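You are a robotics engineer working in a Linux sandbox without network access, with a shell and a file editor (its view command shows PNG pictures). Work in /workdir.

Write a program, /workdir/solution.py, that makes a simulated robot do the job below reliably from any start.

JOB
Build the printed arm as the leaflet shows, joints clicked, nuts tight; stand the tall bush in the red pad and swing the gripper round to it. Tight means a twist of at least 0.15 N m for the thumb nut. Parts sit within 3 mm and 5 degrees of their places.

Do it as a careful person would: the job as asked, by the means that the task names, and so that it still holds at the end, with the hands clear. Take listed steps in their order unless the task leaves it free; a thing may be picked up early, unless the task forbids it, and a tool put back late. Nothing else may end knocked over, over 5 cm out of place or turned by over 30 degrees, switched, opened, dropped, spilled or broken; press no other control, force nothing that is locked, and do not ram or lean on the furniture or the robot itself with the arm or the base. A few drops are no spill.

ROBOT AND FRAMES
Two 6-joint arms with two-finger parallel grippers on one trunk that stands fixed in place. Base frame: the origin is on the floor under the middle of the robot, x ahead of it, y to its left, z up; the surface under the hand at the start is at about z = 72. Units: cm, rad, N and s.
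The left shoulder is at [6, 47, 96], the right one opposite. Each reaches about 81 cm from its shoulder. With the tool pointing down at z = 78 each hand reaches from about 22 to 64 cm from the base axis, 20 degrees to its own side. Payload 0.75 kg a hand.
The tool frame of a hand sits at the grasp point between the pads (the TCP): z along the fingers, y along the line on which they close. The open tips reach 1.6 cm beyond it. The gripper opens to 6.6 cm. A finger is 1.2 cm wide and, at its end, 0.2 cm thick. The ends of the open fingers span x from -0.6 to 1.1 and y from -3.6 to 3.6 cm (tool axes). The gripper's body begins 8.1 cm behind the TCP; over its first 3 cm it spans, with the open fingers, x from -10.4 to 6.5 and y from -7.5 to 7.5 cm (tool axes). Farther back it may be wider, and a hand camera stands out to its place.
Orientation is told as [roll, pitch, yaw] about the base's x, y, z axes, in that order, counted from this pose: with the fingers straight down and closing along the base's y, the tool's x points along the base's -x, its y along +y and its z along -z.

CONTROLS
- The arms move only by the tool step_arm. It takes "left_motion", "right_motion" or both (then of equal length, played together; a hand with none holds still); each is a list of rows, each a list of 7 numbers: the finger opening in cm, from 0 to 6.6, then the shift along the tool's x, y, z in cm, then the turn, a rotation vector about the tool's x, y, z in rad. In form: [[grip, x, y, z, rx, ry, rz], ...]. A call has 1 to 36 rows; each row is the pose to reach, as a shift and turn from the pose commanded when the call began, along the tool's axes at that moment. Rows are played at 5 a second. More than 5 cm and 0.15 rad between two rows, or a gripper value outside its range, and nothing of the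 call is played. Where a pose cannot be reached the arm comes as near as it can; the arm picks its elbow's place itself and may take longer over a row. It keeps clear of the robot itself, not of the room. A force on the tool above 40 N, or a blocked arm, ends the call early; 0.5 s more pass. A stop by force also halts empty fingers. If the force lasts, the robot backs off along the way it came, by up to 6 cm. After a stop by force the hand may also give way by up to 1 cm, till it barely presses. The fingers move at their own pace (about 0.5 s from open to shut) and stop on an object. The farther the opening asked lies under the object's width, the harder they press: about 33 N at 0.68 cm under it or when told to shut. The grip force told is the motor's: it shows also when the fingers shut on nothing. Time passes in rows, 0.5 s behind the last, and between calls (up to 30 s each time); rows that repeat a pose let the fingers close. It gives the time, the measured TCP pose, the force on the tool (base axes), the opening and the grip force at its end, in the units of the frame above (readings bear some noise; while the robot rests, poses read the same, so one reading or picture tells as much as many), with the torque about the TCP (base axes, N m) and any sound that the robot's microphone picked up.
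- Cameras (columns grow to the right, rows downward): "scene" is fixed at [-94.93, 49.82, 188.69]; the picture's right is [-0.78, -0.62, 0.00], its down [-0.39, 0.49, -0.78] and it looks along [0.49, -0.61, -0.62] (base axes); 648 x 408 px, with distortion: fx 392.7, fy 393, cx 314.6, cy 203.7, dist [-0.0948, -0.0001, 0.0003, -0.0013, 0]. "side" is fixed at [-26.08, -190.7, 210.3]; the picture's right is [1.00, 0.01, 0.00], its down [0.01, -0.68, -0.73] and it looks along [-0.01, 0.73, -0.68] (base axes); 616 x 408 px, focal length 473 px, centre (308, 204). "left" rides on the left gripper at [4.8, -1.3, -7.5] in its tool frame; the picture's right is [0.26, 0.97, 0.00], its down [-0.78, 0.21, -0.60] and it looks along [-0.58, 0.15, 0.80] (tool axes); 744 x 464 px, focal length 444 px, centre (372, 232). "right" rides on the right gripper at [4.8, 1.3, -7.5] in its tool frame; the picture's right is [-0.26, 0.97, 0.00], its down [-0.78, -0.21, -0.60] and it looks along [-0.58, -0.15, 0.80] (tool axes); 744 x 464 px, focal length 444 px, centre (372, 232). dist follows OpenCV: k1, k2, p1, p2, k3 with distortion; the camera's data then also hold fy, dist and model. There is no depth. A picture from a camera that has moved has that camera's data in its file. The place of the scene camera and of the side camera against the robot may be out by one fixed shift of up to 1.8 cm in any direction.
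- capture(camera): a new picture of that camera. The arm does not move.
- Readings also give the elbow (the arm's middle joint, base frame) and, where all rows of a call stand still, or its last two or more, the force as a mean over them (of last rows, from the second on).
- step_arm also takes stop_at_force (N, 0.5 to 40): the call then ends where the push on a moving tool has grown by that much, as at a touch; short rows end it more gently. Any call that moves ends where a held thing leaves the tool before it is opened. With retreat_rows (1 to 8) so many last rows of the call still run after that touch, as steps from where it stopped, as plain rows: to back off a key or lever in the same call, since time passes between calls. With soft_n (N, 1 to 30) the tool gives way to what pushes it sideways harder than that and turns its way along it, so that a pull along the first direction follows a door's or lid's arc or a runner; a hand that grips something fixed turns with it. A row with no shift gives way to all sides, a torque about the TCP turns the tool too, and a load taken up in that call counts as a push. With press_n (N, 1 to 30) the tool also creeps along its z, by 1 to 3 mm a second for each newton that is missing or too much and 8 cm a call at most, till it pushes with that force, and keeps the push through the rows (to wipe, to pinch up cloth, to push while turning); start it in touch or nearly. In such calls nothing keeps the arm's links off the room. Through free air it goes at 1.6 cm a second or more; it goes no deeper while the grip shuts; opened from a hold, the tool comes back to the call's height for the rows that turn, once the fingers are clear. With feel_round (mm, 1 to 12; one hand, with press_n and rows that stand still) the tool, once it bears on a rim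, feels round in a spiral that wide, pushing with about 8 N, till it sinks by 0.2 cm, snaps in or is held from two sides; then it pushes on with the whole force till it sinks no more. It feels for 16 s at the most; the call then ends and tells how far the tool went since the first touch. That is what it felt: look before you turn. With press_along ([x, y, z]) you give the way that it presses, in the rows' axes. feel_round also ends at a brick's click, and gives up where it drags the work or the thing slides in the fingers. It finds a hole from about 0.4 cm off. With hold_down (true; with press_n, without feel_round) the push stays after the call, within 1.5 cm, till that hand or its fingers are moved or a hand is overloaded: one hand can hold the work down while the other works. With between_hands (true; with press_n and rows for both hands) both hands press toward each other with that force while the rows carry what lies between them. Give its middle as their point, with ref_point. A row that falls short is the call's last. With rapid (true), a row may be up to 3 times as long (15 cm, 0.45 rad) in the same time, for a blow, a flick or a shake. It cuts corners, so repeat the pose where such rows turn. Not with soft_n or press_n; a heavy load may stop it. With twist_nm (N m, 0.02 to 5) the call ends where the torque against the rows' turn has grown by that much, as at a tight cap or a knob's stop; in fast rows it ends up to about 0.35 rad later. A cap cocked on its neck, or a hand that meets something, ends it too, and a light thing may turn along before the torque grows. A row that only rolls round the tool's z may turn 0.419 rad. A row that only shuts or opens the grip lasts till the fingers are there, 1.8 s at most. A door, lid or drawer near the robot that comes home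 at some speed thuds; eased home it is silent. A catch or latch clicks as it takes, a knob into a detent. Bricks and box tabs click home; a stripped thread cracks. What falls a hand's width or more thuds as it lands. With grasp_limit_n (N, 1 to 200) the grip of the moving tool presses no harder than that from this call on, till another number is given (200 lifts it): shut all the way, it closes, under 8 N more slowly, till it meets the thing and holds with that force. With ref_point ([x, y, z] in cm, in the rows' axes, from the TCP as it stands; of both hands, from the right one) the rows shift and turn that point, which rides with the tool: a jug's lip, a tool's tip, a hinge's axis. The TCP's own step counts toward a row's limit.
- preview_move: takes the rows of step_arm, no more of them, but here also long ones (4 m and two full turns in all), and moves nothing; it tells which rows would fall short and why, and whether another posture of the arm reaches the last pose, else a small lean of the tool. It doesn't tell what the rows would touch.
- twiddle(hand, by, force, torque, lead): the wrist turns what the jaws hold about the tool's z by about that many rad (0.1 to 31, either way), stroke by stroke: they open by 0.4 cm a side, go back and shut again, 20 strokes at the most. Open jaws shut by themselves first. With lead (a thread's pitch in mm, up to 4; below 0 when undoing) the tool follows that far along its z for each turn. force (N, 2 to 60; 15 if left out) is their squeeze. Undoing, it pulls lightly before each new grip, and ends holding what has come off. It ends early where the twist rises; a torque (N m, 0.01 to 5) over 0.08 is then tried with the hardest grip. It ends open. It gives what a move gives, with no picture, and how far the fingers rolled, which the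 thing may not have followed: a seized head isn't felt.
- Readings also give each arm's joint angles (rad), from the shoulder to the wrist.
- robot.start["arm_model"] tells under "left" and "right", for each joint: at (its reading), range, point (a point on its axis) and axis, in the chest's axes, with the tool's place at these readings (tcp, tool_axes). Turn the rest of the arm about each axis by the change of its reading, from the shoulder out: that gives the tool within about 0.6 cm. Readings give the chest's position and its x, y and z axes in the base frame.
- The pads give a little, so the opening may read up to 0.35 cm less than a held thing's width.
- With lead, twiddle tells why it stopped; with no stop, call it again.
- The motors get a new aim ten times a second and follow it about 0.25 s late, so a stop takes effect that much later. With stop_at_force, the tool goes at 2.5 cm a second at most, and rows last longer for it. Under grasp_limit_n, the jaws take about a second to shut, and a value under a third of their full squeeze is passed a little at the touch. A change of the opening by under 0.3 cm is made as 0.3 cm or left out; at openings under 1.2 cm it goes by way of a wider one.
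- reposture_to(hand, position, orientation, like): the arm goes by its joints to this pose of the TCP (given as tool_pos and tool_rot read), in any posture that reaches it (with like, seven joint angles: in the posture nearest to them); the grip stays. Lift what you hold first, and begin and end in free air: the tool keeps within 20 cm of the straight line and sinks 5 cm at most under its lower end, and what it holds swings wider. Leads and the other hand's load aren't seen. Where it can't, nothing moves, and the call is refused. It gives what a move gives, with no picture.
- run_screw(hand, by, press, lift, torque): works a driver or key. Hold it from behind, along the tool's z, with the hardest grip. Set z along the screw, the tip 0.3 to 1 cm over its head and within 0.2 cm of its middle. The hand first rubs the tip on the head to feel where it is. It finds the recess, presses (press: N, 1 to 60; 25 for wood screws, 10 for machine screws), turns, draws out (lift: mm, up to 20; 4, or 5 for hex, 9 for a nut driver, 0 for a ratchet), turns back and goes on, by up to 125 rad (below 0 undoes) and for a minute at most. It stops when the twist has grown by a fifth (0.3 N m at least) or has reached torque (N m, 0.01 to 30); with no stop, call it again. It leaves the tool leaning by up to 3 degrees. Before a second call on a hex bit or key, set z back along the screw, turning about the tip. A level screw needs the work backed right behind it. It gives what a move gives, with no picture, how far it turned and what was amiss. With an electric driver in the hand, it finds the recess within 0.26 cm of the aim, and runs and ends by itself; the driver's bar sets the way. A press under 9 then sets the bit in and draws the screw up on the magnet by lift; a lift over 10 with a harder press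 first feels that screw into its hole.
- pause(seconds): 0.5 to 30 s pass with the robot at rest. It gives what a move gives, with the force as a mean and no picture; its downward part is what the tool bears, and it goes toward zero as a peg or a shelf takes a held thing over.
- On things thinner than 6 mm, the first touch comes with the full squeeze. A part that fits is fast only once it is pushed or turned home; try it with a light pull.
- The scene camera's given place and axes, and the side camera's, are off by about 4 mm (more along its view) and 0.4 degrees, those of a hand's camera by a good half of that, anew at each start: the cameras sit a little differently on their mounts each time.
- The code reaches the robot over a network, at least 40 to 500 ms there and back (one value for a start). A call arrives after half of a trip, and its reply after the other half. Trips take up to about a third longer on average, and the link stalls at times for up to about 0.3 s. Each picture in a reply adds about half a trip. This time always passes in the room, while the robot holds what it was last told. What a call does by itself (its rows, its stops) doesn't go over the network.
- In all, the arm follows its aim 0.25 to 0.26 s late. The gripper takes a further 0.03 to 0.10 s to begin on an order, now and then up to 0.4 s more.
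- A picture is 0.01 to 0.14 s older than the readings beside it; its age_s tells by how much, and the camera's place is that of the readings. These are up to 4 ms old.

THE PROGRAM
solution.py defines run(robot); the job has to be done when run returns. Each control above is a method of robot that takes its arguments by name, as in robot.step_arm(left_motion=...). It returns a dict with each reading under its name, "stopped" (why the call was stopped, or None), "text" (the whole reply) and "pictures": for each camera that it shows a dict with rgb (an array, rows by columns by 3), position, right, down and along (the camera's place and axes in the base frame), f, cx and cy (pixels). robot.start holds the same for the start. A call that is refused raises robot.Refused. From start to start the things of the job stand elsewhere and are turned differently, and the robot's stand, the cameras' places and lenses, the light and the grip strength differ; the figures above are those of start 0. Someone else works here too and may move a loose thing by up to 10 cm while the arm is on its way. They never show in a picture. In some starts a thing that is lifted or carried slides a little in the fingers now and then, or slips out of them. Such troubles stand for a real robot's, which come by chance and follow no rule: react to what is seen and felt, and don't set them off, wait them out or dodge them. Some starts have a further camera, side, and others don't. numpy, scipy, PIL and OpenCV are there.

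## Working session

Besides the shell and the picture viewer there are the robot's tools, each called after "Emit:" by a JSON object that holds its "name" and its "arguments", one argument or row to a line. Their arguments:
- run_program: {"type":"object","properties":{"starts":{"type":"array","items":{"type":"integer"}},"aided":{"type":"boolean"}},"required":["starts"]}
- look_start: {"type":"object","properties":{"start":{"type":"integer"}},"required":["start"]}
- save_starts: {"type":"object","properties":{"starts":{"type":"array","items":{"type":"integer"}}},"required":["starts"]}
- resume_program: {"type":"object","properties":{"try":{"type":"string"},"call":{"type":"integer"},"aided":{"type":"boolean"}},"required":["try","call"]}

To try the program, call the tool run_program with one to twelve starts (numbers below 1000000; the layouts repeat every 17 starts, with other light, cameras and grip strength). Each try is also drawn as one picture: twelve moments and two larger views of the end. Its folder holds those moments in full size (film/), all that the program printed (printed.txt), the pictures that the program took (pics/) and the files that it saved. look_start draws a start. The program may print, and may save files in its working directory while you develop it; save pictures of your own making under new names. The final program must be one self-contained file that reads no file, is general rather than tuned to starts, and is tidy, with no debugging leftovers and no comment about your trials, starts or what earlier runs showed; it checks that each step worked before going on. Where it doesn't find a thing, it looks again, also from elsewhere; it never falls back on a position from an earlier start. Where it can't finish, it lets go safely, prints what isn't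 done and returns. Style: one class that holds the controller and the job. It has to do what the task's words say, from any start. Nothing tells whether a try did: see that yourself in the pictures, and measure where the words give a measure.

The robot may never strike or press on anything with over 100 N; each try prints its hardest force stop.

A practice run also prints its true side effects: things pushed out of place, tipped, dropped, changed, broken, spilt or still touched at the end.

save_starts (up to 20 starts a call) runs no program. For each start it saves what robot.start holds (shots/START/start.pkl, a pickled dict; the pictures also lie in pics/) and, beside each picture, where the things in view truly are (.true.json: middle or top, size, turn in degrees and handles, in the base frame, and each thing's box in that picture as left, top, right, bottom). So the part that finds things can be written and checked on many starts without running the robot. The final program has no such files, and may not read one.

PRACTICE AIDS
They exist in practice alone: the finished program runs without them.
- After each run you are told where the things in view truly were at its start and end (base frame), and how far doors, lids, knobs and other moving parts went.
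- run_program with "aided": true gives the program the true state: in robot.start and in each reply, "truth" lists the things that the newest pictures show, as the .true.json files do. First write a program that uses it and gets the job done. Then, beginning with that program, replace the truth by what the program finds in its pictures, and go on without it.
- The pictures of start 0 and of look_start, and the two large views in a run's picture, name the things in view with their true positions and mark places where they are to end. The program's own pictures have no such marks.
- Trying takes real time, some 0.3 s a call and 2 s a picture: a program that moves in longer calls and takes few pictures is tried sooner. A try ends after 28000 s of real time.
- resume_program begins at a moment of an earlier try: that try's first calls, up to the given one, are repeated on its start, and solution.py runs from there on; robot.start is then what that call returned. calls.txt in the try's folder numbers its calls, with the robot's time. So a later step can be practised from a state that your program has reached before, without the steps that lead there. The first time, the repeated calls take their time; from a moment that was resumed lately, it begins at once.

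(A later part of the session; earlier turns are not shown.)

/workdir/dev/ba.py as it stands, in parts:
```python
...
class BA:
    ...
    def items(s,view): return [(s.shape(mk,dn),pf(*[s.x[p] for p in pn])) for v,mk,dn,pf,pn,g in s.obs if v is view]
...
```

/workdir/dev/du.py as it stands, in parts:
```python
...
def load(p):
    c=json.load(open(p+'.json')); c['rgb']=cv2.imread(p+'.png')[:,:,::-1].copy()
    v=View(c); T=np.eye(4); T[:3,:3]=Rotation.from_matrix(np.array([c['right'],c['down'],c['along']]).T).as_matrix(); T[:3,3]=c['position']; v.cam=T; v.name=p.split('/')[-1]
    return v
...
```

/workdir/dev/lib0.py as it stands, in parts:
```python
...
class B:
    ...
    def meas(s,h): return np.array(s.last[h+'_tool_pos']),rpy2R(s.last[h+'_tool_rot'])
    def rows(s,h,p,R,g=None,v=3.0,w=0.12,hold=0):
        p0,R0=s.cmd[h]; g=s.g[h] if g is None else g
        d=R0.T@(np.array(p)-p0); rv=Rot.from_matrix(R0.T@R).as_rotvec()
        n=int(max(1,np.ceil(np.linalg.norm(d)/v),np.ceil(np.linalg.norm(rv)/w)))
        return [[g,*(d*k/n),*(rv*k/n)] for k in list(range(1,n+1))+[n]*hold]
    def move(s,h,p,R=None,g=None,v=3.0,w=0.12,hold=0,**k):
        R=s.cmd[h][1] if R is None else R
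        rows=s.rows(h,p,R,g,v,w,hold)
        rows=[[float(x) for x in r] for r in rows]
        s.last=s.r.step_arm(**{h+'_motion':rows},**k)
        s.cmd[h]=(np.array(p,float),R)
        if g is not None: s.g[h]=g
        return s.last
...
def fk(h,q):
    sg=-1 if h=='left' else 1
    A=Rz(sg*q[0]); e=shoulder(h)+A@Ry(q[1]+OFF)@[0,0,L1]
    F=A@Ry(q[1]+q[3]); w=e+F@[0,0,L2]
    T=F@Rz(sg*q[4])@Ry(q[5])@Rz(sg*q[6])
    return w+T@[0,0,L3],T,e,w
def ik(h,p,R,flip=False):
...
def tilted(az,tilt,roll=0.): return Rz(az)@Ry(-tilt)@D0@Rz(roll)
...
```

View /workdir/v/a.png

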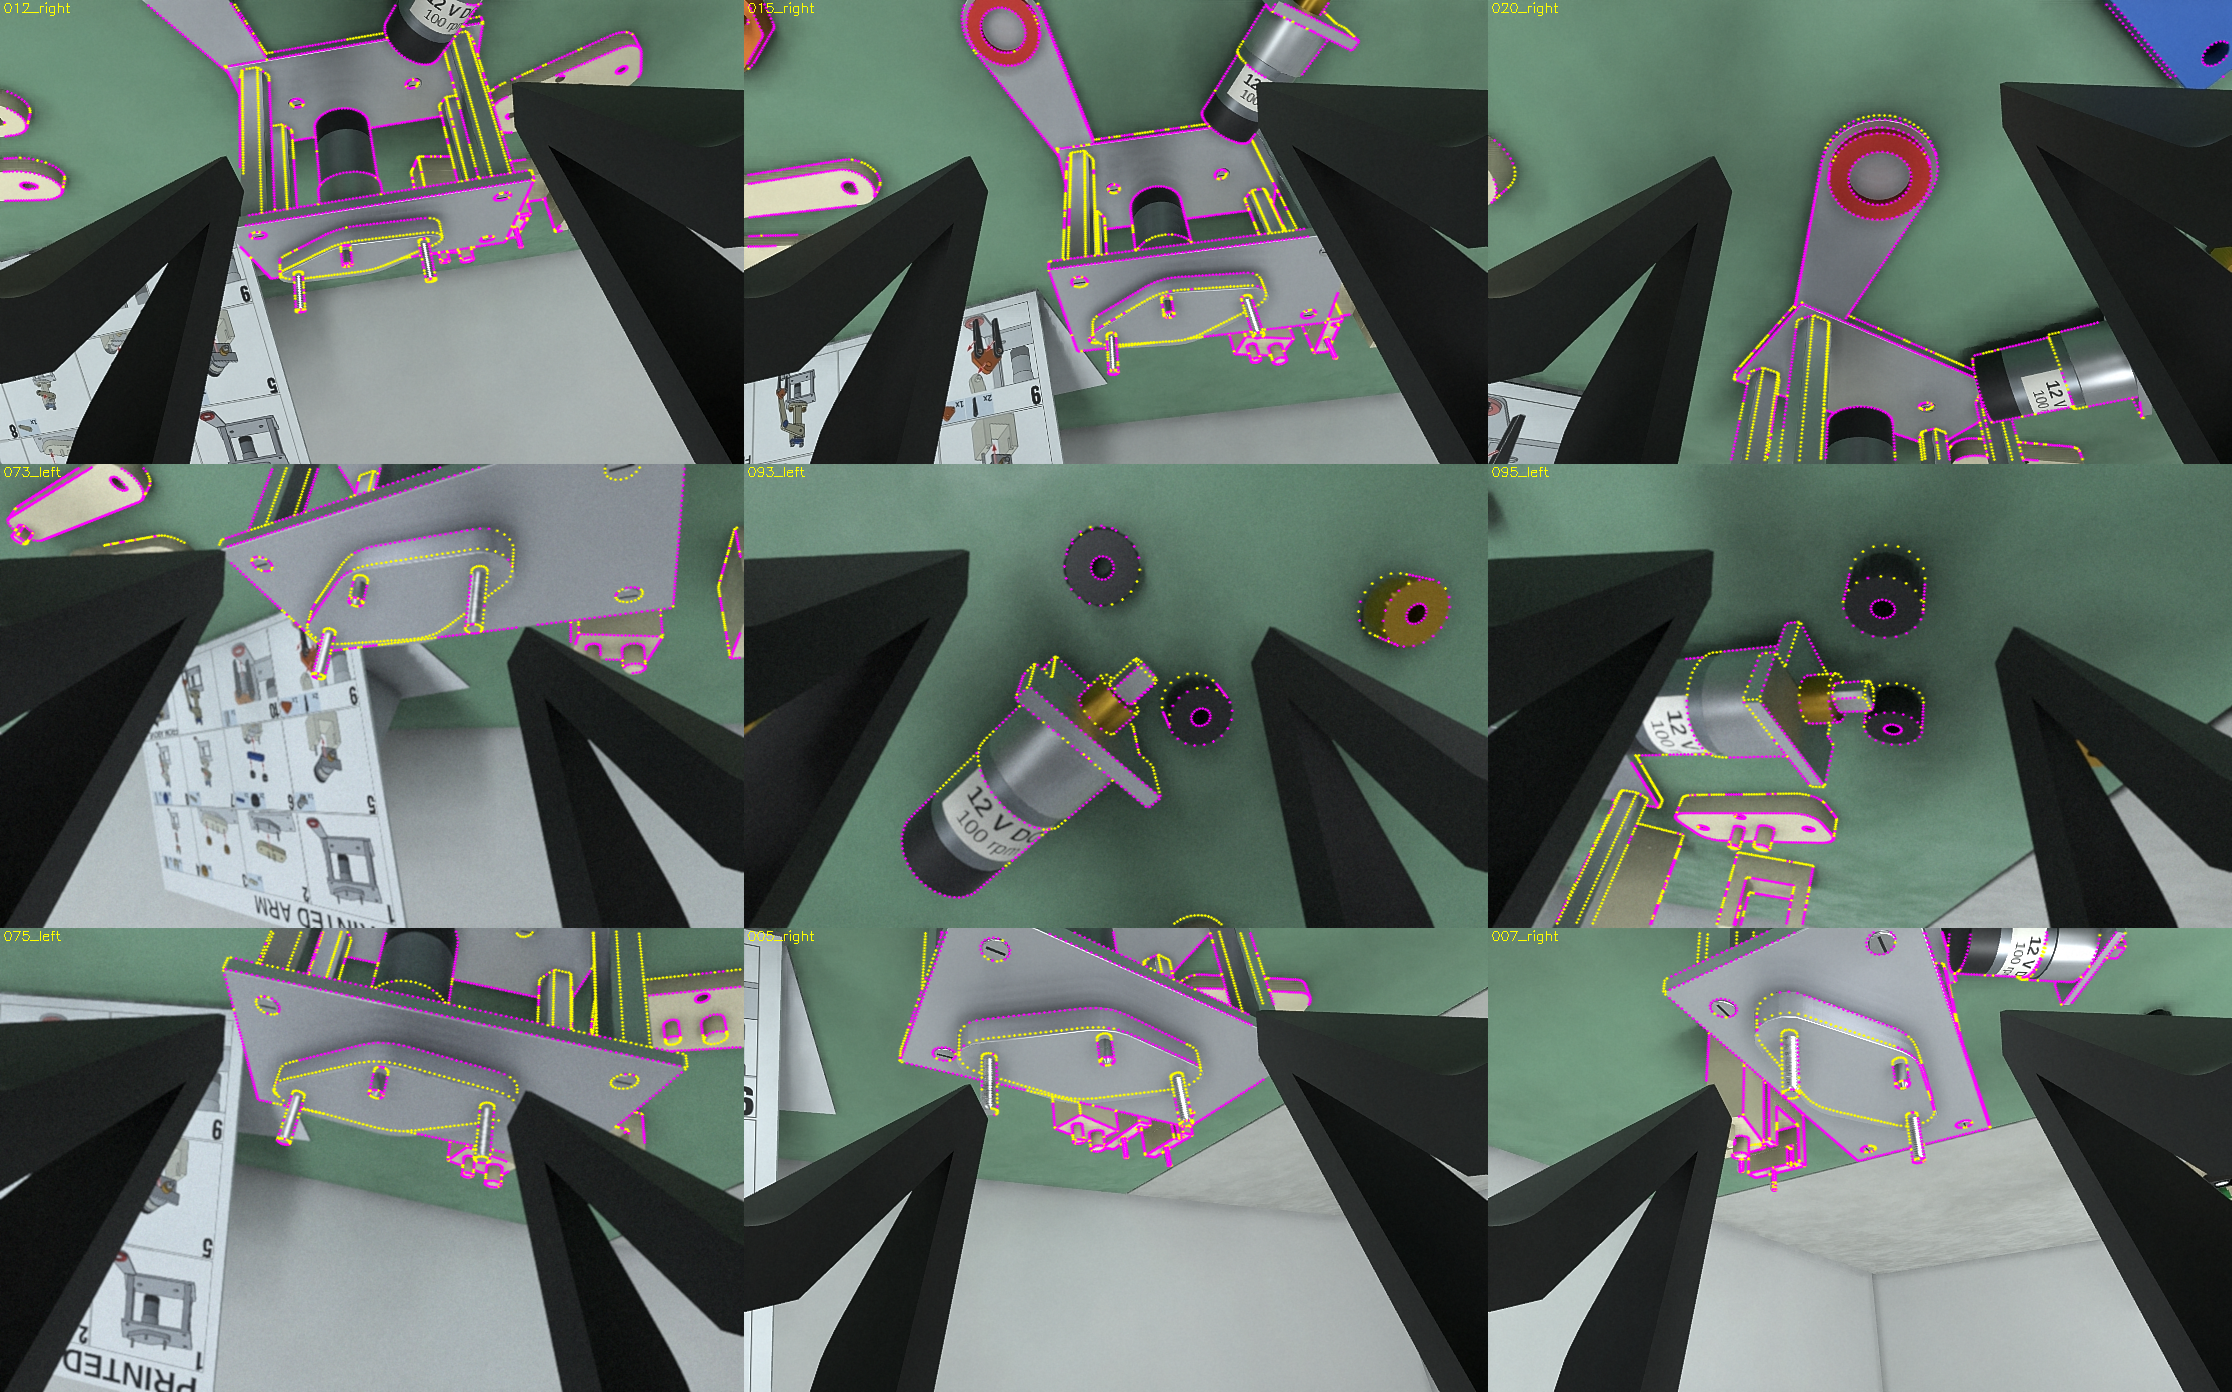

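```bash
cd /workdir/dev
cat > e5.py <<'E'
def run(robot):
    import os
    print(os.getcwd(),os.path.exists('/workdir/dev/geo.py'))
    b=B(robot); rng=np.random.default_rng(0); L=[]
    for P in ({'left':((50,9,93),-1.0,0.75),'right':((42,-22,92),0.26,1.45)},{'left':((50,20,86),-0.6,0.2),'right':((50,-12,101),0.9,0.85)}):
        q0={}
        for h,(p,az,t) in P.items():
            b.move(h,p,tilted(az,t),hold=2); q0[h]=ik(h,p,tilted(az,t)); print(h,q0[h].round(2))
        d=np.zeros(7);v=np.zeros(7)
        for k in range(70):
            if k<40: d=d+0.003*(1 if (k//10)%2==0 else -1)*np.array([1,-1,0,1,2,-2,2])
            else: d=0.7*d+rng.normal(size=7)*0.008*np.array([1,1,0,1,2,2,2])
            m={}
            for h in P:
                p,R,_,_=fk(h,q0[h]+d); m[h+'_motion']=[[float(x) for x in r] for r in b.rows(h,p,R,v=5,w=.15,hold=0 if k%2 else 2)]; b.cmd[h]=(p,R)
            r=b.last=robot.step_arm(**m)
            if k%10==9: r2=robot.pause(seconds=2)
            else: r2=r
            for h in P: L.append((h,k,q0[h]+d,r[h+'_joint angles'],ik(h,*b.meas(h)),r2[h+'_joint angles'],r[h+'_force'],r[h+'_moment'],r['t']))
    print(r['text']); print({k:v for k,v in r.items() if k!='text'})
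    pickle.dump(L,open('fr.pkl','wb'))
E
cat lib0.py e5.py > ../solution.py
```

```text
(no output)
```

Emit:
{"name": "run_program", "arguments": {
  "starts": [0,20]
}}

```text
start 0: the program ran to its end; ended at 245 s after 158 calls; force stops 0; side effects: none; picture: runs/007_start0/film.png
truly, at the start (base frame, cm): arm foot middle [55.3, 15.9, 73.2], turned -66.0 degrees; gear motor middle [43.8, 7.7, 73.9], turned -120.0 degrees; motor clamp middle [31.3, -3.5, 72.5], turned -93.0 degrees; tall bush middle [29.1, -19.5, 73.8], turned -100.0 degrees; arm column middle [63.6, 7.4, 76.6], turned -106.0 degrees; shoulder bracket middle [67.9, 16.5, 75.6], turned -92.0 degrees; upper arm middle [55.1, -27.5, 73.6], turned -90.0 degrees; forearm middle [48.8, -25.5, 73.2], turned -12.0 degrees; elbow cap middle [32.5, -13.1, 72.7], turned -96.0 degrees; gripper body middle [38.9, -21.4, 73.2], turned -101.0 degrees; gripper finger middle [37.1, -28.5, 72.6], turned -93.0 degrees; gripper finger middle [37.1, -32.9, 72.6], turned -78.0 degrees; thumb nut middle [40.7, 29.3, 72.7], turned 143.0 degrees; thumb nut middle [35.4, 8.6, 72.7], turned -177.0 degrees; thumb nut middle [41.4, 22.0, 72.7], turned -163.0 degrees; thumb nut middle [35.8, 20.8, 72.7], turned -177.0 degrees
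truly, at the end (base frame, cm): arm foot middle [55.3, 15.9, 73.2], turned -66.0 degrees; gear motor middle [43.8, 7.7, 73.9], turned -120.0 degrees; motor clamp middle [31.3, -3.5, 72.5], turned -93.0 degrees; tall bush middle [29.1, -19.5, 73.8], turned -100.0 degrees; arm column middle [63.6, 7.4, 76.6], turned -106.0 degrees; shoulder bracket middle [67.9, 16.5, 75.6], turned -92.0 degrees; upper arm middle [55.1, -27.5, 73.6], turned -90.0 degrees; forearm middle [48.8, -25.5, 73.2], turned -12.0 degrees; elbow cap middle [32.5, -13.1, 72.7], turned -96.0 degrees; gripper body middle [38.9, -21.4, 73.2], turned -101.0 degrees; gripper finger middle [37.1, -28.5, 72.6], turned -93.0 degrees; gripper finger middle [37.1, -32.9, 72.6], turned -78.0 degrees; thumb nut middle [40.7, 29.3, 72.7], turned 143.0 degrees; thumb nut middle [35.4, 8.6, 72.7], turned -177.0 degrees; thumb nut middle [41.4, 22.0, 72.7], turned -163.0 degrees; thumb nut middle [35.8, 20.8, 72.7], turned -177.0 degrees
/workdir/runs/007_start0 True
left [ 0.63  0.44  0.    1.58  0.57  0.48 -0.8 ]
right [ 0.87  0.33  0.    2.45 -2.47  1.16  2.92]
left [ 0.55  0.54  0.    1.48  0.01  0.92 -0.06]
right [ 0.59  0.25  0.    1.64  0.52  0.48 -0.67]
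t: 241.9
left_tool_pos: [50.52, 20.68, 85.84]
left_tool_rot: [-0.042, -0.19, -0.545]
left_force: [13.2, -6.4, -3.9]
left_moment: [-0.25, -0.22, 0.07]
left_grip_width: 6.59
left_grasp_force: 0.1
left_joint angles: [0.517, 0.557, 0.0, 1.459, 0.059, 0.939, -0.063]
left_elbow: [24.2, 36.7, 118.3]
right_tool_pos: [47.3, -16.39, 98.49]
right_tool_rot: [-0.009, -1.089, 0.639]
right_force: [7.4, 7.4, -3.4]
right_moment: [0.2, -0.26, -0.08]
right_grip_width: 6.59
right_grasp_force: 0.0
right_joint angles: [0.642, 0.112, 0.0, 2.077, -3.054, 0.136, 3.056]
right_elbow: [13.39, -41.4, 125.09]
left joints allow a turn about the tool's z of: [2.967, -3.142]
right joints allow a turn about the tool's z of: [0.0, -6.109]
chest position: [0.0, -0.0, 96.01]
chest axes: [[1.0, 0.0, 0.0], [0.0, 1.0, 0.0], [0.0, 0.0, 1.0]]
{'stopped': None, 't': 241.9, 'left_tool_pos': [50.52, 20.68, 85.84], 'left_tool_rot': [-0.042, -0.19, -0.545], 'left_force': [13.2, -6.4, -3.9], 'left_moment': [-0.25, -0.22, 0.07], 'left_grip_width': 6.59, 'left_grasp_force': 0.1, 'left_joint angles': [0.517, 0.557, 0.0, 1.459, 0.059, 0.939, -0.063], 'left_elbow': [24.2, 36.7, 118.3], 'right_tool_pos': [47.3, -16.39, 98.49], 'right_tool_rot': [-0.009, -1.089, 0.639], 'right_force': [7.4, 7.4, -3.4], 'right_moment': [0.2, -0.26, -0.08], 'right_grip_width': 6.59, 'right_grasp_force': 0.0, 'right_joint angles': [0.642, 0.112, 0.0, 2.077, -3.054, 0.136, 3.056], 'right_elbow': [13.39, -41.4, 125.09], "left joints allow a turn about the tool's z of": [2.967, -3.142], "right joints allow a turn about the tool's z of": [0.0, -6.109], 'chest position': [0.0, -0.0, 96.01], 'chest axes': [[1.0, 0.0, 0.0], [0.0, 1.0, 0.0], [0.0, 0.0, 1.0]], 'pictures': {}}

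start 20: the program ran to its end; ended at 198 s after 158 calls; force stops 0; side effects: none; picture: runs/007_start20/film.png
truly, at the start (base frame, cm): arm foot middle [37.1, 6.3, 73.2], turned -62.0 degrees; gear motor middle [43.7, -3.6, 73.9], turned -93.0 degrees; motor clamp middle [38.4, -15.2, 72.5], turned -70.0 degrees; tall bush middle [37.4, -23.7, 73.8], turned -84.0 degrees; arm column middle [56.9, 9.8, 76.6], turned -118.0 degrees; shoulder bracket middle [56.5, 21.8, 75.6], turned -91.0 degrees; upper arm middle [57.2, -33.9, 73.6], turned -80.0 degrees; forearm middle [48.9, -31.8, 73.2], turned -8.0 degrees; gripper body middle [51.6, -15.1, 73.2], turned -113.0 degrees; gripper finger middle [38.8, -32.1, 72.6], turned -100.0 degrees; gripper finger middle [30.1, -38.6, 72.6], turned -82.0 degrees; thumb nut middle [50.0, 10.8, 72.7], turned -174.0 degrees; thumb nut middle [39.7, 22.8, 72.7], turned -174.0 degrees; thumb nut middle [46.3, 6.2, 72.7], turned 141.0 degrees; waist hub middle [52.5, -4.5, 83.7], turned to -0.0 degrees (shut 0.0, open -75.0); arm leaflet middle [75.3, -20.0, 85.3], turned -84.0 degrees
truly, at the end (base frame, cm): arm foot middle [37.1, 6.3, 73.2], turned -62.0 degrees; gear motor middle [43.7, -3.6, 73.9], turned -93.0 degrees; motor clamp middle [38.4, -15.2, 72.5], turned -70.0 degrees; tall bush middle [37.4, -23.7, 73.8], turned -84.0 degrees; arm column middle [56.9, 9.8, 76.6], turned -118.0 degrees; shoulder bracket middle [56.5, 21.8, 75.6], turned -91.0 degrees; upper arm middle [57.2, -33.9, 73.6], turned -80.0 degrees; forearm middle [48.9, -31.8, 73.2], turned -8.0 degrees; gripper body middle [51.6, -15.1, 73.2], turned -113.0 degrees; gripper finger middle [38.8, -32.1, 72.6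], turned -100.0 degrees; gripper finger middle [30.1, -38.6, 72.6], turned -82.0 degrees; thumb nut middle [50.0, 10.8, 72.7], turned -174.0 degrees; thumb nut middle [39.7, 22.8, 72.7], turned -174.0 degrees; thumb nut middle [46.3, 6.2, 72.7], turned 141.0 degrees; waist hub middle [52.5, -4.5, 83.7], turned to -0.0 degrees (shut 0.0, open -75.0); arm leaflet middle [75.3, -20.0, 85.3], turned -84.0 degrees
truly, parts that move: waist hub turns from 0 (shut) to -75 (open) degrees: -0 at the start, -0 to -0 on the way, -0 at the end
/workdir/runs/007_start20 True
left [ 0.63  0.44  0.    1.58  0.57  0.48 -0.8 ]
right [ 0.87  0.33  0.    2.45 -2.47  1.16  2.92]
left [ 0.55  0.54  0.    1.48  0.01  0.92 -0.06]
right [ 0.59  0.25  0.    1.64  0.52  0.48 -0.67]
t: 194.8
left_tool_pos: [50.39, 20.66, 85.89]
left_tool_rot: [-0.045, -0.197, -0.543]
left_force: [8.9, -5.8, -2.7]
left_moment: [-0.18, -0.2, 0.06]
left_grip_width: 6.61
left_grasp_force: 0.0
left_joint angles: [0.517, 0.548, 0.0, 1.471, 0.063, 0.927, -0.065]
left_elbow: [24.01, 36.77, 118.51]
right_tool_pos: [46.66, -16.29, 98.83]
right_tool_rot: [-0.017, -1.091, 0.656]
right_force: [8.5, 5.2, -0.8]
right_moment: [-0.11, 0.08, 0.04]
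right_grip_width: 6.61
right_grasp_force: 0.0
right_joint angles: [0.653, 0.093, 0.0, 2.091, -3.039, 0.133, 3.037]
right_elbow: [12.9, -41.7, 125.3]
left joints allow a turn about the tool's z of: [2.967, -3.142]
right joints allow a turn about the tool's z of: [0.0, -5.934]
chest position: [0.0, -0.01, 96.0]
chest axes: [[1.0, 0.0, 0.0], [0.0, 1.0, 0.0], [0.0, 0.0, 1.0]]
{'stopped': None, 't': 194.8, 'left_tool_pos': [50.39, 20.66, 85.89], 'left_tool_rot': [-0.045, -0.197, -0.543], 'left_force': [8.9, -5.8, -2.7], 'left_moment': [-0.18, -0.2, 0.06], 'left_grip_width': 6.61, 'left_grasp_force': 0.0, 'left_joint angles': [0.517, 0.548, 0.0, 1.471, 0.063, 0.927, -0.065], 'left_elbow': [24.01, 36.77, 118.51], 'right_tool_pos': [46.66, -16.29, 98.83], 'right_tool_rot': [-0.017, -1.091, 0.656], 'right_force': [8.5, 5.2, -0.8], 'right_moment': [-0.11, 0.08, 0.04], 'right_grip_width': 6.61, 'right_grasp_force': 0.0, 'right_joint angles': [0.653, 0.093, 0.0, 2.091, -3.039, 0.133, 3.037], 'right_elbow': [12.9, -41.7, 125.3], "left joints allow a turn about the tool's z of": [2.967, -3.142], "right joints allow a turn about the tool's z of": [0.0, -5.934], 'chest position': [0.0, -0.01, 96.0], 'chest axes': [[1.0, 0.0, 0.0], [0.0, 1.0, 0.0], [0.0, 0.0, 1.0]], 'pictures': {}}
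```

```bash
cd /workdir && cat > dev/t9.py <<'E'
import pickle,numpy as np,sys
import matplotlib; matplotlib.use('Agg'); import matplotlib.pyplot as plt
fig,ax=plt.subplots(6,6,figsize=(22,15))
c=0
for run in ('007_start0','007_start20'):
    L=pickle.load(open(f'/workdir/runs/{run}/fr.pkl','rb'))
    for h,ph in (('left',0),('right',0),('left',1)):
        D=[l for l in L[140*ph:140*ph+140] if l[0]==h]
        qc=np.array([l[2] for l in D]);qm=np.array([l[4] for l in D]);qj=np.array([l[3] for l in D]);q2=np.array([l[5] for l in D])
        print(run,h,'ik-joint',np.abs(qm-qj).max(0).round(4),'pause',np.abs(q2-qj).max(0))
        for i,j in enumerate((0,1,3,4,5,6)):
            ax[c,i].plot(qc[:,j]-qc[0,j],'.-');ax[c,i].plot(qm[:,j]-qc[0,j],'.-');ax[c,i].plot(qm[:,j]-qc[:,j],'k');ax[c,i].grid()
        c+=1
plt.tight_layout();plt.savefig('/workdir/v/a.png',dpi=85)
E
python dev/t9.py
```

```text
Traceback (most recent call last):
  File "/workdir/dev/t9.py", line 2, in <module>
    import matplotlib; matplotlib.use('Agg'); import matplotlib.pyplot as plt
    ^^^^^^^^^^^^^^^^^
ModuleNotFoundError: No module named 'matplotlib'
```

```bash
cd /workdir && cat > dev/plot.py <<'E'
import numpy as np,cv2
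COL=[(200,0,0),(0,120,255),(0,0,0),(0,160,0),(0,0,220),(200,0,200)]
def plot(series,w=330,h=220,title='',dots=True,line=True):
    im=np.full((h,w,3),255,np.uint8);S=[(np.arange(len(s)),np.array(s,float)) if not isinstance(s,tuple) else (np.array(s[0],float),np.array(s[1],float)) for s in series]
    xs=np.concatenate([s[0] for s in S]);ys=np.concatenate([s[1] for s in S]);x0,x1,y0,y1=np.nanmin(xs),np.nanmax(xs),np.nanmin(ys),np.nanmax(ys)
    f=lambda x,y:np.c_[8+(x-x0)/(x1-x0+1e-12)*(w-16),h-8-(y-y0)/(y1-y0+1e-12)*(h-16)].astype(np.int32)
    if y0<0<y1: cv2.polylines(im,[f(np.array([x0,x1]),np.zeros(2))],False,(190,190,190))
    for (x,y),c in zip(S,COL*5):
        p=f(x,y)
        if line: cv2.polylines(im,[p],False,c,1,cv2.LINE_AA)
        if dots:
            for q in p: cv2.circle(im,tuple(int(a) for a in q),2,c,-1)
    cv2.putText(im,'%s %.3g'%(title,y1),(2,12),0,.4,(0,0,0));cv2.putText(im,'%.3g   x %.3g..%.3g'%(y0,x0,x1),(2,h-3),0,.4,(0,0,0));cv2.rectangle(im,(0,0),(w-1,h-1),(0,0,0));return im
def grid(rows,out): cv2.imwrite(out,np.vstack([np.hstack(r) for r in rows]))
E
cat > dev/t9.py <<'E'
import pickle,numpy as np,sys
from plot import *
R=[]
for run in ('007_start0','007_start20'):
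    L=pickle.load(open(f'/workdir/runs/{run}/fr.pkl','rb'))
    for h,ph in (('left',0),('right',0),('left',1)):
        D=[l for l in L[140*ph:140*ph+140] if l[0]==h]
        qc=np.array([l[2] for l in D]);qm=np.array([l[4] for l in D]);qj=np.array([l[3] for l in D]);q2=np.array([l[5] for l in D])
        print(run,h,'ik-joint',np.abs(qm-qj).max(0).round(4),'pause',np.abs(q2-qj).max(0))
        R.append([plot([qc[:,j]-qc[0,j],qm[:,j]-qc[0,j],qm[:,j]-qc[:,j]],title=f'{h} q{j}') for j in (0,1,3,4,5,6)])
grid(R,'/workdir/v/a.png')
E
cd dev; python t9.py
```

```text
007_start0 left ik-joint [0.002  0.0026 0.     0.0039 0.0067 0.0037 0.007 ] pause [0.002 0.002 0.    0.002 0.002 0.003 0.007]
007_start0 right ik-joint [0.0019 0.0027 0.     0.0029 0.0052 0.0038 0.0044] pause [0.002 0.001 0.    0.004 0.006 0.003 0.003]
007_start0 left ik-joint [0.0015 0.0034 0.     0.0047 0.0027 0.004  0.0044] pause [0.002 0.002 0.    0.002 0.001 0.003 0.003]
007_start20 left ik-joint [0.0017 0.0033 0.     0.0046 0.0083 0.004  0.0066] pause [0.001 0.002 0.    0.004 0.002 0.003 0.003]
007_start20 right ik-joint [0.0022 0.0029 0.     0.0032 0.0034 0.004  0.0033] pause [0.004 0.005 0.    0.002 0.008 0.005 0.002]
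007_start20 left ik-joint [0.0014 0.0042 0.     0.0046 0.0025 0.0041 0.0046] pause [0.002 0.002 0.    0.002 0.002 0.006 0.002]
```

View /workdir/v/a.png

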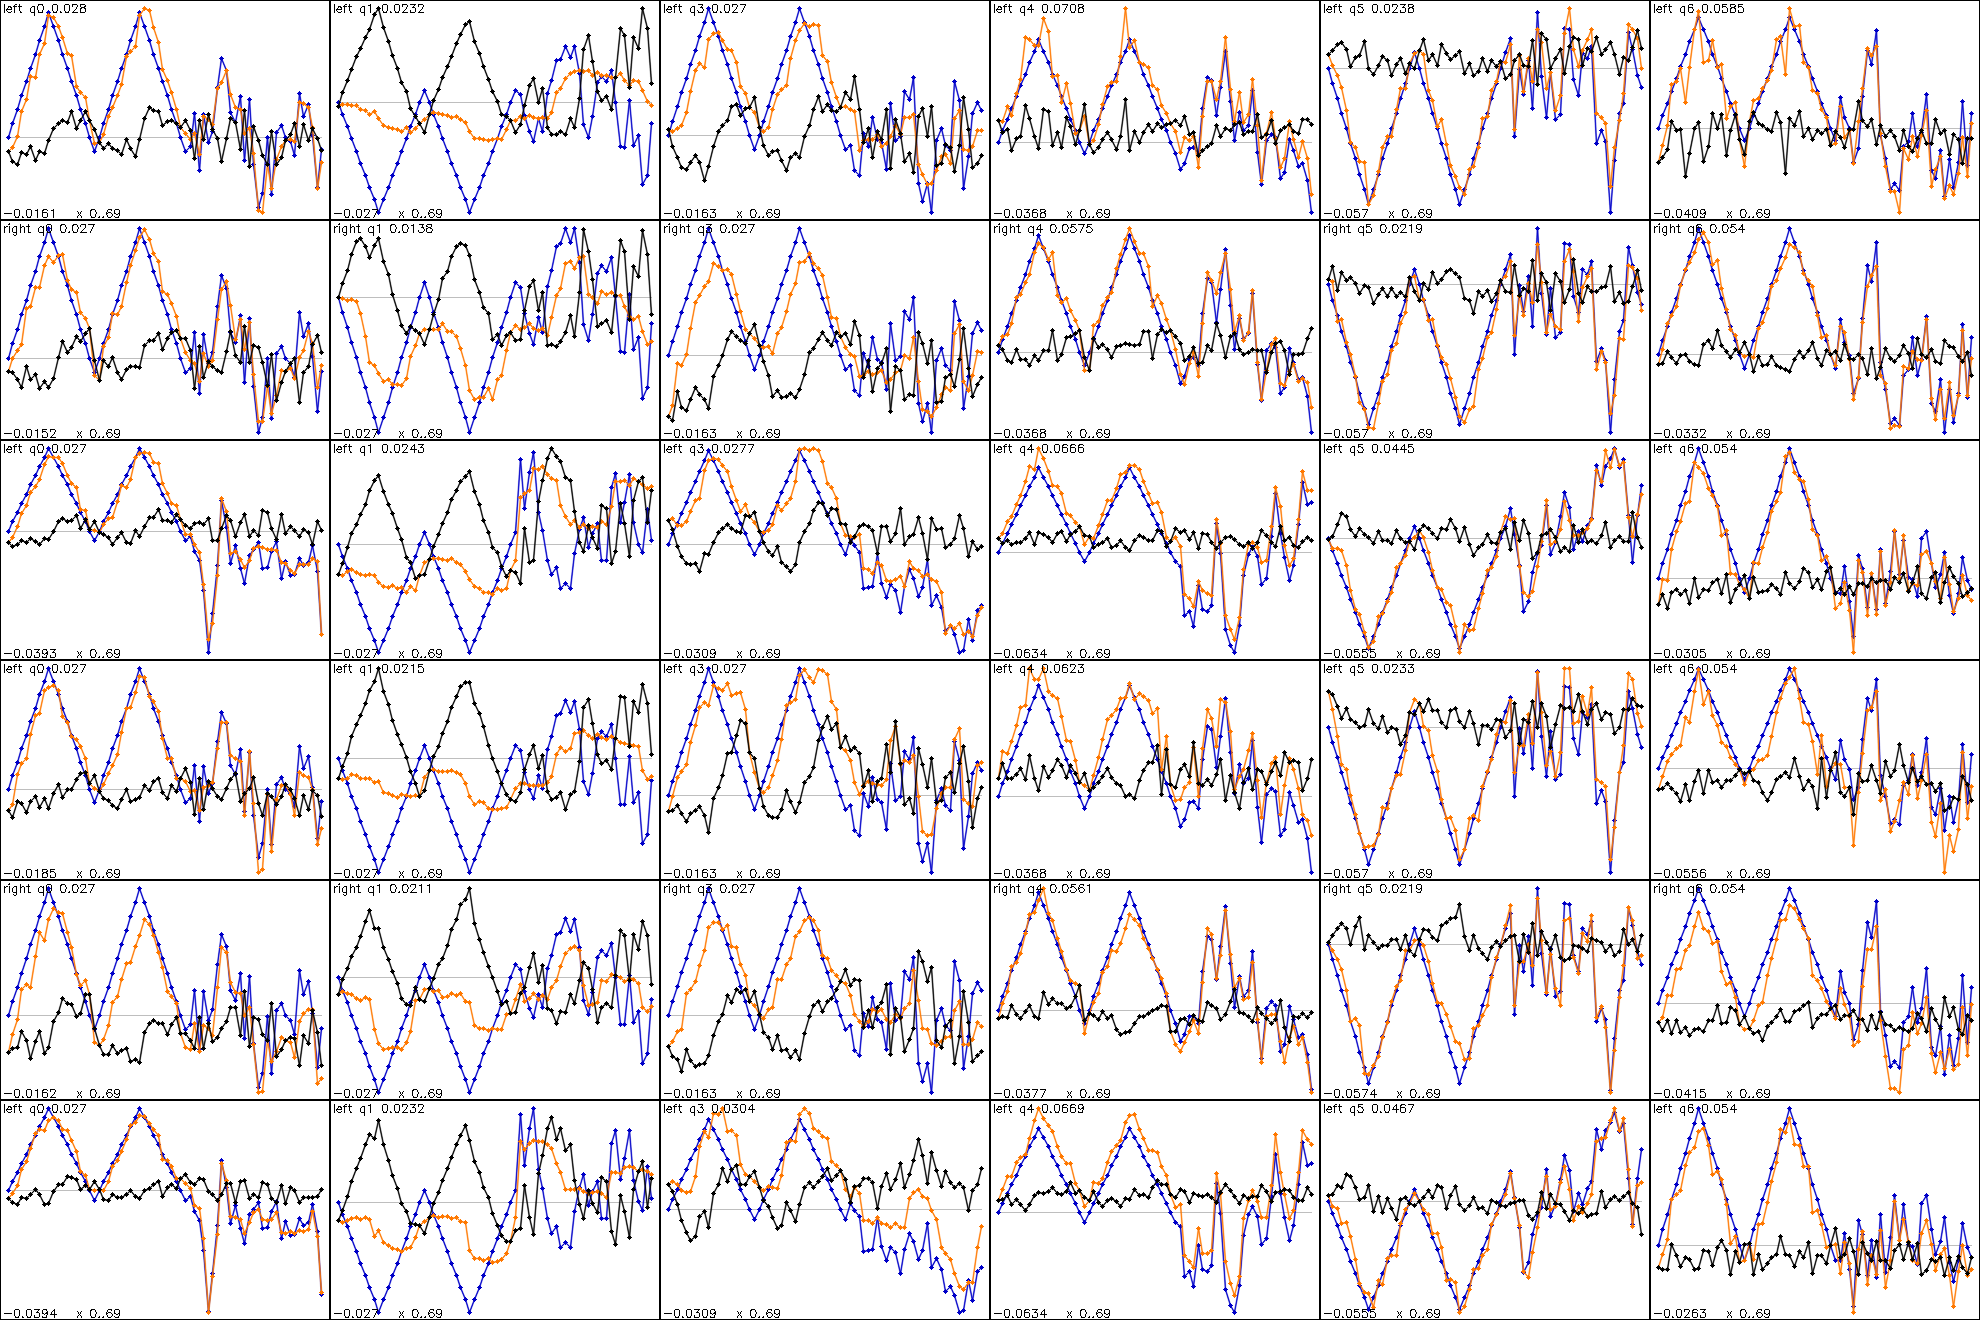

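```bash
cd /workdir/dev && cat > e5.py <<'E'
def run(robot):
    np.set_printoptions(linewidth=200,suppress=True,precision=1)
    b=B(robot); h='left'; p,R=np.array((50,9,93.)),tilted(-1.0,.75)
    b.move(h,p,R,hold=2); q0=ik(h,p,R); J=[0,1,3,4,5,6]; L=[]
    def rep(tag):
        pm,Rm=b.meas(h);q=ik(h,pm,Rm);L.append((tag,ik(h,*b.cmd[h]),q,b.last['t']))
        print(tag,b.last['t'],'mrad',1e3*(q-q0)[J],'mm',10*(pm-p),b.last[h+'_force'])
    rep('start')
    for k in range(4): b.last=robot.pause(seconds=3);rep('pause')
    for k in range(6): b.move(h,p,R);rep('zero')
    for k in range(4): b.move(h,p,R,hold=10);rep('zero10')
    for k in range(30):
        b.move(h,*fk(h,q0+np.array([1,0,0,0,0,0,0])*0.0005*(k+1))[:2]);rep('w%.1f'%(.5*k+.5))
    for k in range(8):
        b.move(h,p+[0,0,3],R);b.move(h,p,R,v=1);rep('down')
    for k in range(8):
        b.move(h,p+[0,0,3],R);b.move(h,p,R,v=.2);rep('slow')
    for k in range(8):
        b.move(h,p+[0,0,3],R);b.move(h,p,R,v=.5,stop_at_force=30);rep('sf')
    pickle.dump(L,open('fr.pkl','wb'))
E
cat lib0.py e5.py > ../solution.py
```

```text
(no output)
```

Emit:
{"name": "run_program", "arguments": {
  "starts": [0]
}}

```text
start 0: the program ran to its end; ended at 163 s after 93 calls; force stops 0; side effects: none; picture: runs/008_start0/film.png
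truly, at the start (base frame, cm): arm foot middle [55.3, 15.9, 73.2], turned -66.0 degrees; gear motor middle [43.8, 7.7, 73.9], turned -120.0 degrees; motor clamp middle [31.3, -3.5, 72.5], turned -93.0 degrees; tall bush middle [29.1, -19.5, 73.8], turned -100.0 degrees; arm column middle [63.6, 7.4, 76.6], turned -106.0 degrees; shoulder bracket middle [67.9, 16.5, 75.6], turned -92.0 degrees; upper arm middle [55.1, -27.5, 73.6], turned -90.0 degrees; forearm middle [48.8, -25.5, 73.2], turned -12.0 degrees; elbow cap middle [32.5, -13.1, 72.7], turned -96.0 degrees; gripper body middle [38.9, -21.4, 73.2], turned -101.0 degrees; gripper finger middle [37.1, -28.5, 72.6], turned -93.0 degrees; gripper finger middle [37.1, -32.9, 72.6], turned -78.0 degrees; thumb nut middle [40.7, 29.3, 72.7], turned 143.0 degrees; thumb nut middle [35.4, 8.6, 72.7], turned -177.0 degrees; thumb nut middle [41.4, 22.0, 72.7], turned -163.0 degrees; thumb nut middle [35.8, 20.8, 72.7], turned -177.0 degrees
truly, at the end (base frame, cm): arm foot middle [55.3, 15.9, 73.2], turned -66.0 degrees; gear motor middle [43.8, 7.7, 73.9], turned -120.0 degrees; motor clamp middle [31.3, -3.5, 72.5], turned -93.0 degrees; tall bush middle [29.1, -19.5, 73.8], turned -100.0 degrees; arm column middle [63.6, 7.4, 76.6], turned -106.0 degrees; shoulder bracket middle [67.9, 16.5, 75.6], turned -92.0 degrees; upper arm middle [55.1, -27.5, 73.6], turned -90.0 degrees; forearm middle [48.8, -25.5, 73.2], turned -12.0 degrees; elbow cap middle [32.5, -13.1, 72.7], turned -96.0 degrees; gripper body middle [38.9, -21.4, 73.2], turned -101.0 degrees; gripper finger middle [37.1, -28.5, 72.6], turned -93.0 degrees; gripper finger middle [37.1, -32.9, 72.6], turned -78.0 degrees; thumb nut middle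 [40.7, 29.3, 72.7], turned 143.0 degrees; thumb nut middle [35.4, 8.6, 72.7], turned -177.0 degrees; thumb nut middle [41.4, 22.0, 72.7], turned -163.0 degrees; thumb nut middle [35.8, 20.8, 72.7], turned -177.0 degrees
 70.3 mrad [13.7  3.5 -3.8  0.8  2.1  7.2] mm [-4.9 -6.6 -0.7] [-3.4, 2.6, -0.1]
w14.0 71.5 mrad [13.7  4.  -4.8 -3.9  3.5 12.3] mm [-4.8 -6.4 -0.9] [-2.7, 3.8, -0.6]
w14.5 72.6 mrad [13.9  4.  -5.2 -4.5  3.7 13.1] mm [-4.8 -6.5 -0.8] [-3.4, 2.3, -0.8]
w15.0 73.7 mrad [14.1  4.  -5.7 -5.1  4.  13.8] mm [-4.8 -6.6 -0.7] [-3.1, 2.6, 0.0]
down 76.6 mrad [  4.7  -2.2 -15.3  -1.   10.    5. ] mm [-0.1 -4.4  6.4] [1.7, -1.6, 4.7]
down 79.3 mrad [  4.8  -5.3 -11.8  -2.7  10.    8. ] mm [-0.8 -3.8  6.7] [1.5, -1.0, 4.2]
down 82.0 mrad [  3.7  -1.9 -16.2  -0.6  11.    6.2] mm [ 0.3 -4.1  6.5] [1.9, -1.8, 4.2]
down 84.7 mrad [  3.9  -4.  -11.    2.8   9.9   1.2] mm [-0.8 -3.7  5.9] [1.6, -0.7, 5.4]
down 87.4 mrad [  3.2  -0.4 -16.6   3.2  11.2   0.8] mm [ 0.4 -4.2  5.9] [1.7, -0.3, 4.2]
down 90.2 mrad [  3.7   0.5 -18.4   0.1  11.1   4.1] mm [ 0.7 -4.5  6. ] [1.0, -1.2, 3.6]
down 92.8 mrad [  3.2  -1.8 -13.5   3.3   9.1   0.3] mm [ 0.1 -3.8  5.7] [0.5, -1.4, 4.5]
down 95.5 mrad [  2.9   0.9 -17.3   2.    9.9   2.9] mm [ 0.9 -4.1  5.5] [2.0, -1.2, 4.4]
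slow 100.6 mrad [  2.9   1.  -17.9   0.9  11.5   5.5] mm [ 0.8 -4.1  5.5] [0.4, -0.7, 4.6]
slow 105.7 mrad [  3.   -0.2 -16.5   1.6  10.1   3.5] mm [ 0.7 -4.   5.8] [2.0, -1.0, 4.7]
slow 110.7 mrad [  3.3   1.8 -18.2  -3.   13.2   7.7] mm [ 0.5 -4.   4.8] [-1.4, -0.3, 3.6]
slow 115.9 mrad [  2.9  -0.  -17.9  -0.6  10.7   6.4] mm [ 1.  -4.   6.1] [0.6, -1.1, 4.8]
slow 121.0 mrad [  2.1  -4.2 -13.   -0.2  10.    6.1] mm [ 0.4 -3.   6.7] [1.1, -0.9, 5.2]
slow 126.1 mrad [  2.4   1.  -20.3  -3.5  14.    8.2] mm [ 1.2 -3.9  6. ] [1.6, -1.4, 4.4]
slow 131.2 mrad [  2.4   0.2 -17.5  -2.   12.    7.8] mm [ 0.9 -3.6  5.6] [-0.3, -0.2, 4.6]
slow 136.3 mrad [  2.2  -1.8 -15.7  -0.5  10.2   6.4] mm [ 0.9 -3.4  6.3] [1.2, -0.1, 4.0]
sf 139.5 mrad [  2.7   0.7 -17.2   0.5   9.4   4.2] mm [ 1.1 -3.9  5.6] [2.5, -0.1, 4.1]
sf 142.8 mrad [  2.1  -0.2 -16.    0.8   9.2   4.9] mm [ 1.1 -3.5  5.7] [1.6, -1.0, 4.7]
sf 146.1 mrad [  2.2  -3.7 -13.6  -0.3  10.    6.2] mm [ 0.5 -3.1  6.6] [1.6, -1.0, 3.8]
sf 149.4 mrad [  1.8  -2.3 -14.9   0.8  10.3   3.5] mm [ 0.8 -3.2  6.3] [2.0, -1.2, 5.1]
sf 152.7 mrad [  2.3  -2.1 -14.1   2.4   9.8   1.4] mm [ 0.5 -3.4  6. ] [2.5, -0.9, 5.3]
sf 155.9 mrad [  1.6   0.6 -18.4   3.4  11.    1.1] mm [ 1.4 -3.8  6.1] [2.0, -0.9, 3.8]
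sf 159.2 mrad [  2.1   0.5 -17.6   2.   10.9   2.6] mm [ 1.1 -3.8  5.8] [1.8, -1.3, 5.5]
sf 162.6 mrad [  1.9  -1.1 -18.6  -0.5  13.2   5.3] mm [ 1.1 -3.7  6.8] [1.4, -1.2, 4.3]
```

```bash
cd /workdir; cat runs/008_start0/printed.txt | head -50
```

```text
start 3.5 mrad [-1.3 -5.3  5.2  2.8 12.8  1.8] mm [-2.9  1.2 -0.1] [-9.6, 6.7, 1.9]
pause 7.4 mrad [-0.2 -2.5 -0.6  0.8 11.6  1.3] mm [-1.8  0.   0.6] [-4.8, 3.4, 1.4]
pause 11.4 mrad [-0.7 -2.  -0.3  5.1  9.9 -2.9] mm [-1.5 -0.1  0.6] [-3.7, 1.9, 1.5]
pause 15.3 mrad [-0.7 -1.3 -1.5  4.7 10.3 -2.5] mm [-1.3 -0.2  0.6] [-3.3, 2.2, 1.3]
pause 19.4 mrad [-1.3 -0.8 -2.4  4.9 10.9 -3. ] mm [-1.  -0.1  0.6] [-2.8, 1.1, 1.4]
zero 20.5 mrad [-1.4 -0.4 -2.7  5.1 10.8 -3.3] mm [-0.9 -0.1  0.5] [-1.6, 0.8, 0.5]
zero 21.7 mrad [-1.4 -0.4 -2.7  5.1 10.8 -3.3] mm [-0.9 -0.1  0.5] [-2.5, 2.3, 1.1]
zero 22.8 mrad [-1.4 -0.3 -2.5  5.4 10.6 -3.7] mm [-0.9 -0.1  0.4] [-1.5, 1.3, 2.0]
zero 23.9 mrad [-1.1  0.  -3.   3.9 10.1 -1.3] mm [-0.8 -0.2  0.4] [-2.3, 0.7, 1.9]
zero 25.0 mrad [-1.1  0.  -3.   3.9 10.1 -1.3] mm [-0.8 -0.2  0.4] [-2.1, 0.7, -0.2]
zero 26.2 mrad [-1.1  0.2 -2.8  4.2  9.9 -1.6] mm [-0.8 -0.2  0.3] [-1.7, 1.2, 1.2]
zero10 29.3 mrad [-1.2  0.5 -3.1  4.4  9.9 -1.9] mm [-0.7 -0.2  0.2] [-1.9, 1.8, 1.4]
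zero10 32.5 mrad [-1.2  0.7 -3.   4.7  9.6 -2.3] mm [-0.7 -0.2  0.1] [-2.0, 1.1, 1.0]
zero10 35.7 mrad [-1.7  0.8 -3.6  4.6 10.2 -2.4] mm [-0.5 -0.1  0.2] [0.1, -0.2, 1.0]
zero10 38.8 mrad [-1.7  1.1 -3.4  5.2  9.8 -3.1] mm [-0.5 -0.1  0. ] [-2.6, 1.4, 0.4]
w0.5 39.9 mrad [-2.1  1.1 -3.3  6.7 10.5 -5.4] mm [-0.5  0.   0. ] [0.0, 1.0, 1.9]
w1.0 41.1 mrad [-1.9  1.7 -4.9  2.3 12.6 -1.1] mm [-0.5  0.  -0.1] [-0.7, 0.7, 1.8]
w1.5 42.3 mrad [-1.5  1.6 -4.4  0.8 11.3  2.6] mm [-0.5  0.  -0.2] [-2.6, 1.8, 0.7]
w2.0 43.4 mrad [-1.6  1.8 -4.8  0.8 11.5  2.6] mm [-0.4  0.  -0.2] [-3.8, 3.2, -0.3]
w2.5 44.6 mrad [-0.4  1.7 -4.2  0.  10.5  4. ] mm [-0.8 -0.4 -0.3] [-2.1, 2.7, -0.2]
w3.0 45.7 mrad [-0.2  1.7 -4.7 -0.6 10.8  4.8] mm [-0.8 -0.5 -0.2] [-1.7, 3.0, 0.2]
w3.5 46.9 mrad [ 1.5  1.7 -3.2 -0.7  8.7  5.8] mm [-1.4 -1.  -0.6] [-2.4, 2.0, 0.5]
w4.0 48.0 mrad [ 3.   1.3 -2.8 -2.3  8.   8.3] mm [-1.9 -1.5 -0.5] [-2.1, 2.5, 1.3]
w4.5 49.2 mrad [ 3.   1.3 -2.8 -2.3  8.   8.3] mm [-1.9 -1.5 -0.5] [-1.6, 2.8, 0.8]
w5.0 50.4 mrad [ 3.6  1.6 -3.4 -6.8  7.7 14.2] mm [-1.8 -1.5 -0.6] [-6.9, 5.8, 0.8]
w5.5 51.5 mrad [ 5.5  2.9 -5.5 -7.6  8.5 15.1] mm [-2.2 -2.6 -0.6] [-5.8, 4.7, 0.4]
w6.0 52.7 mrad [ 5.4  3.1 -6.6 -8.4  7.8 16. ] mm [-1.8 -2.7 -0.3] [-1.9, 2.4, 2.1]
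w6.5 53.9 mrad [ 5.7  1.8 -3.7 -7.   3.5 14.5] mm [-1.8 -2.5 -0.2] [1.8, -0.5, 1.8]
w7.0 55.0 mrad [ 5.7  1.9 -3.6 -6.7  3.3 14.2] mm [-1.8 -2.5 -0.3] [2.2, -0.4, 2.1]
w7.5 56.4 mrad [ 5.7  3.3 -5.6  5.1  2.7 -4.9] mm [-1.6 -3.7  0.3] [-3.0, 1.2, 0.0]
w8.0 57.5 mrad [ 5.9  3.3 -5.8  4.6  4.1 -4.2] mm [-1.9 -3.8  0.2] [-3.6, 2.1, 0.0]
w8.5 58.7 mrad [ 5.9  3.5 -5.7  4.9  3.8 -4.6] mm [-1.9 -3.8  0.1] [-0.6, 1.3, 0.7]
w9.0 59.8 mrad [ 6.1  3.4 -5.1  5.2  3.4 -4.9] mm [-2.  -3.8  0. ] [-2.1, 1.0, 0.6]
w9.5 61.0 mrad [ 7.4  3.3 -4.8  6.6  5.1 -3.8] mm [-2.9 -4.4 -0.2] [0.6, 0.6, 1.8]
w10.0 62.2 mrad [ 7.4  3.5 -4.7  6.9  4.9 -4.1] mm [-2.9 -4.4 -0.3] [0.0, 0.6, 1.2]
w10.5 63.4 mrad [ 9.4  3.1 -3.7  6.5  3.8 -0.9] mm [-3.7 -5.1 -0.4] [1.7, -0.1, 1.1]
w11.0 64.6 mrad [10.2  2.8 -2.7  3.9  3.   2.5] mm [-4.  -5.1 -0.7] [-3.9, 4.0, -0.2]
w11.5 65.8 mrad [10.2  3.4 -3.5  4.5  3.7  1.4] mm [-4.  -5.3 -0.7] [-2.7, 3.5, -0.1]
w12.0 66.9 mrad [10.4  3.5 -3.8  4.2  3.7  1.8] mm [-4.  -5.4 -0.7] [-3.4, 2.7, 0.8]
w12.5 68.1 mrad [13.4  3.3 -3.   1.7  1.8  6. ] mm [-4.9 -6.4 -0.8] [-2.0, 2.9, 0.5]
w13.0 69.2 mrad [13.6  3.3 -3.5  1.1  2.1  6.8] mm [-4.9 -6.5 -0.7] [-2.8, 3.5, 0.7]
w13.5 70.3 mrad [13.7  3.5 -3.8  0.8  2.1  7.2] mm [-4.9 -6.6 -0.7] [-3.4, 2.6, -0.1]
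w14.0 71.5 mrad [13.7  4.  -4.8 -3.9  3.5 12.3] mm [-4.8 -6.4 -0.9] [-2.7, 3.8, -0.6]
w14.5 72.6 mrad [13.9  4.  -5.2 -4.5  3.7 13.1] mm [-4.8 -6.5 -0.8] [-3.4, 2.3, -0.8]
w15.0 73.7 mrad [14.1  4.  -5.7 -5.1  4.  13.8] mm [-4.8 -6.6 -0.7] [-3.1, 2.6, 0.0]
down 76.6 mrad [  4.7  -2.2 -15.3  -1.   10.    5. ] mm [-0.1 -4.4  6.4] [1.7, -1.6, 4.7]
down 79.3 mrad [  4.8  -5.3 -11.8  -2.7  10.    8. ] mm [-0.8 -3.8  6.7] [1.5, -1.0, 4.2]
down 82.0 mrad [  3.7  -1.9 -16.2  -0.6  11.    6.2] mm [ 0.3 -4.1  6.5] [1.9, -1.8, 4.2]
down 84.7 mrad [  3.9  -4.  -11.    2.8   9.9   1.2] mm [-0.8 -3.7  5.9] [1.6, -0.7, 5.4]
down 87.4 mrad [  3.2  -0.4 -16.6   3.2  11.2   0.8] mm [ 0.4 -4.2  5.9] [1.7, -0.3, 4.2]
```

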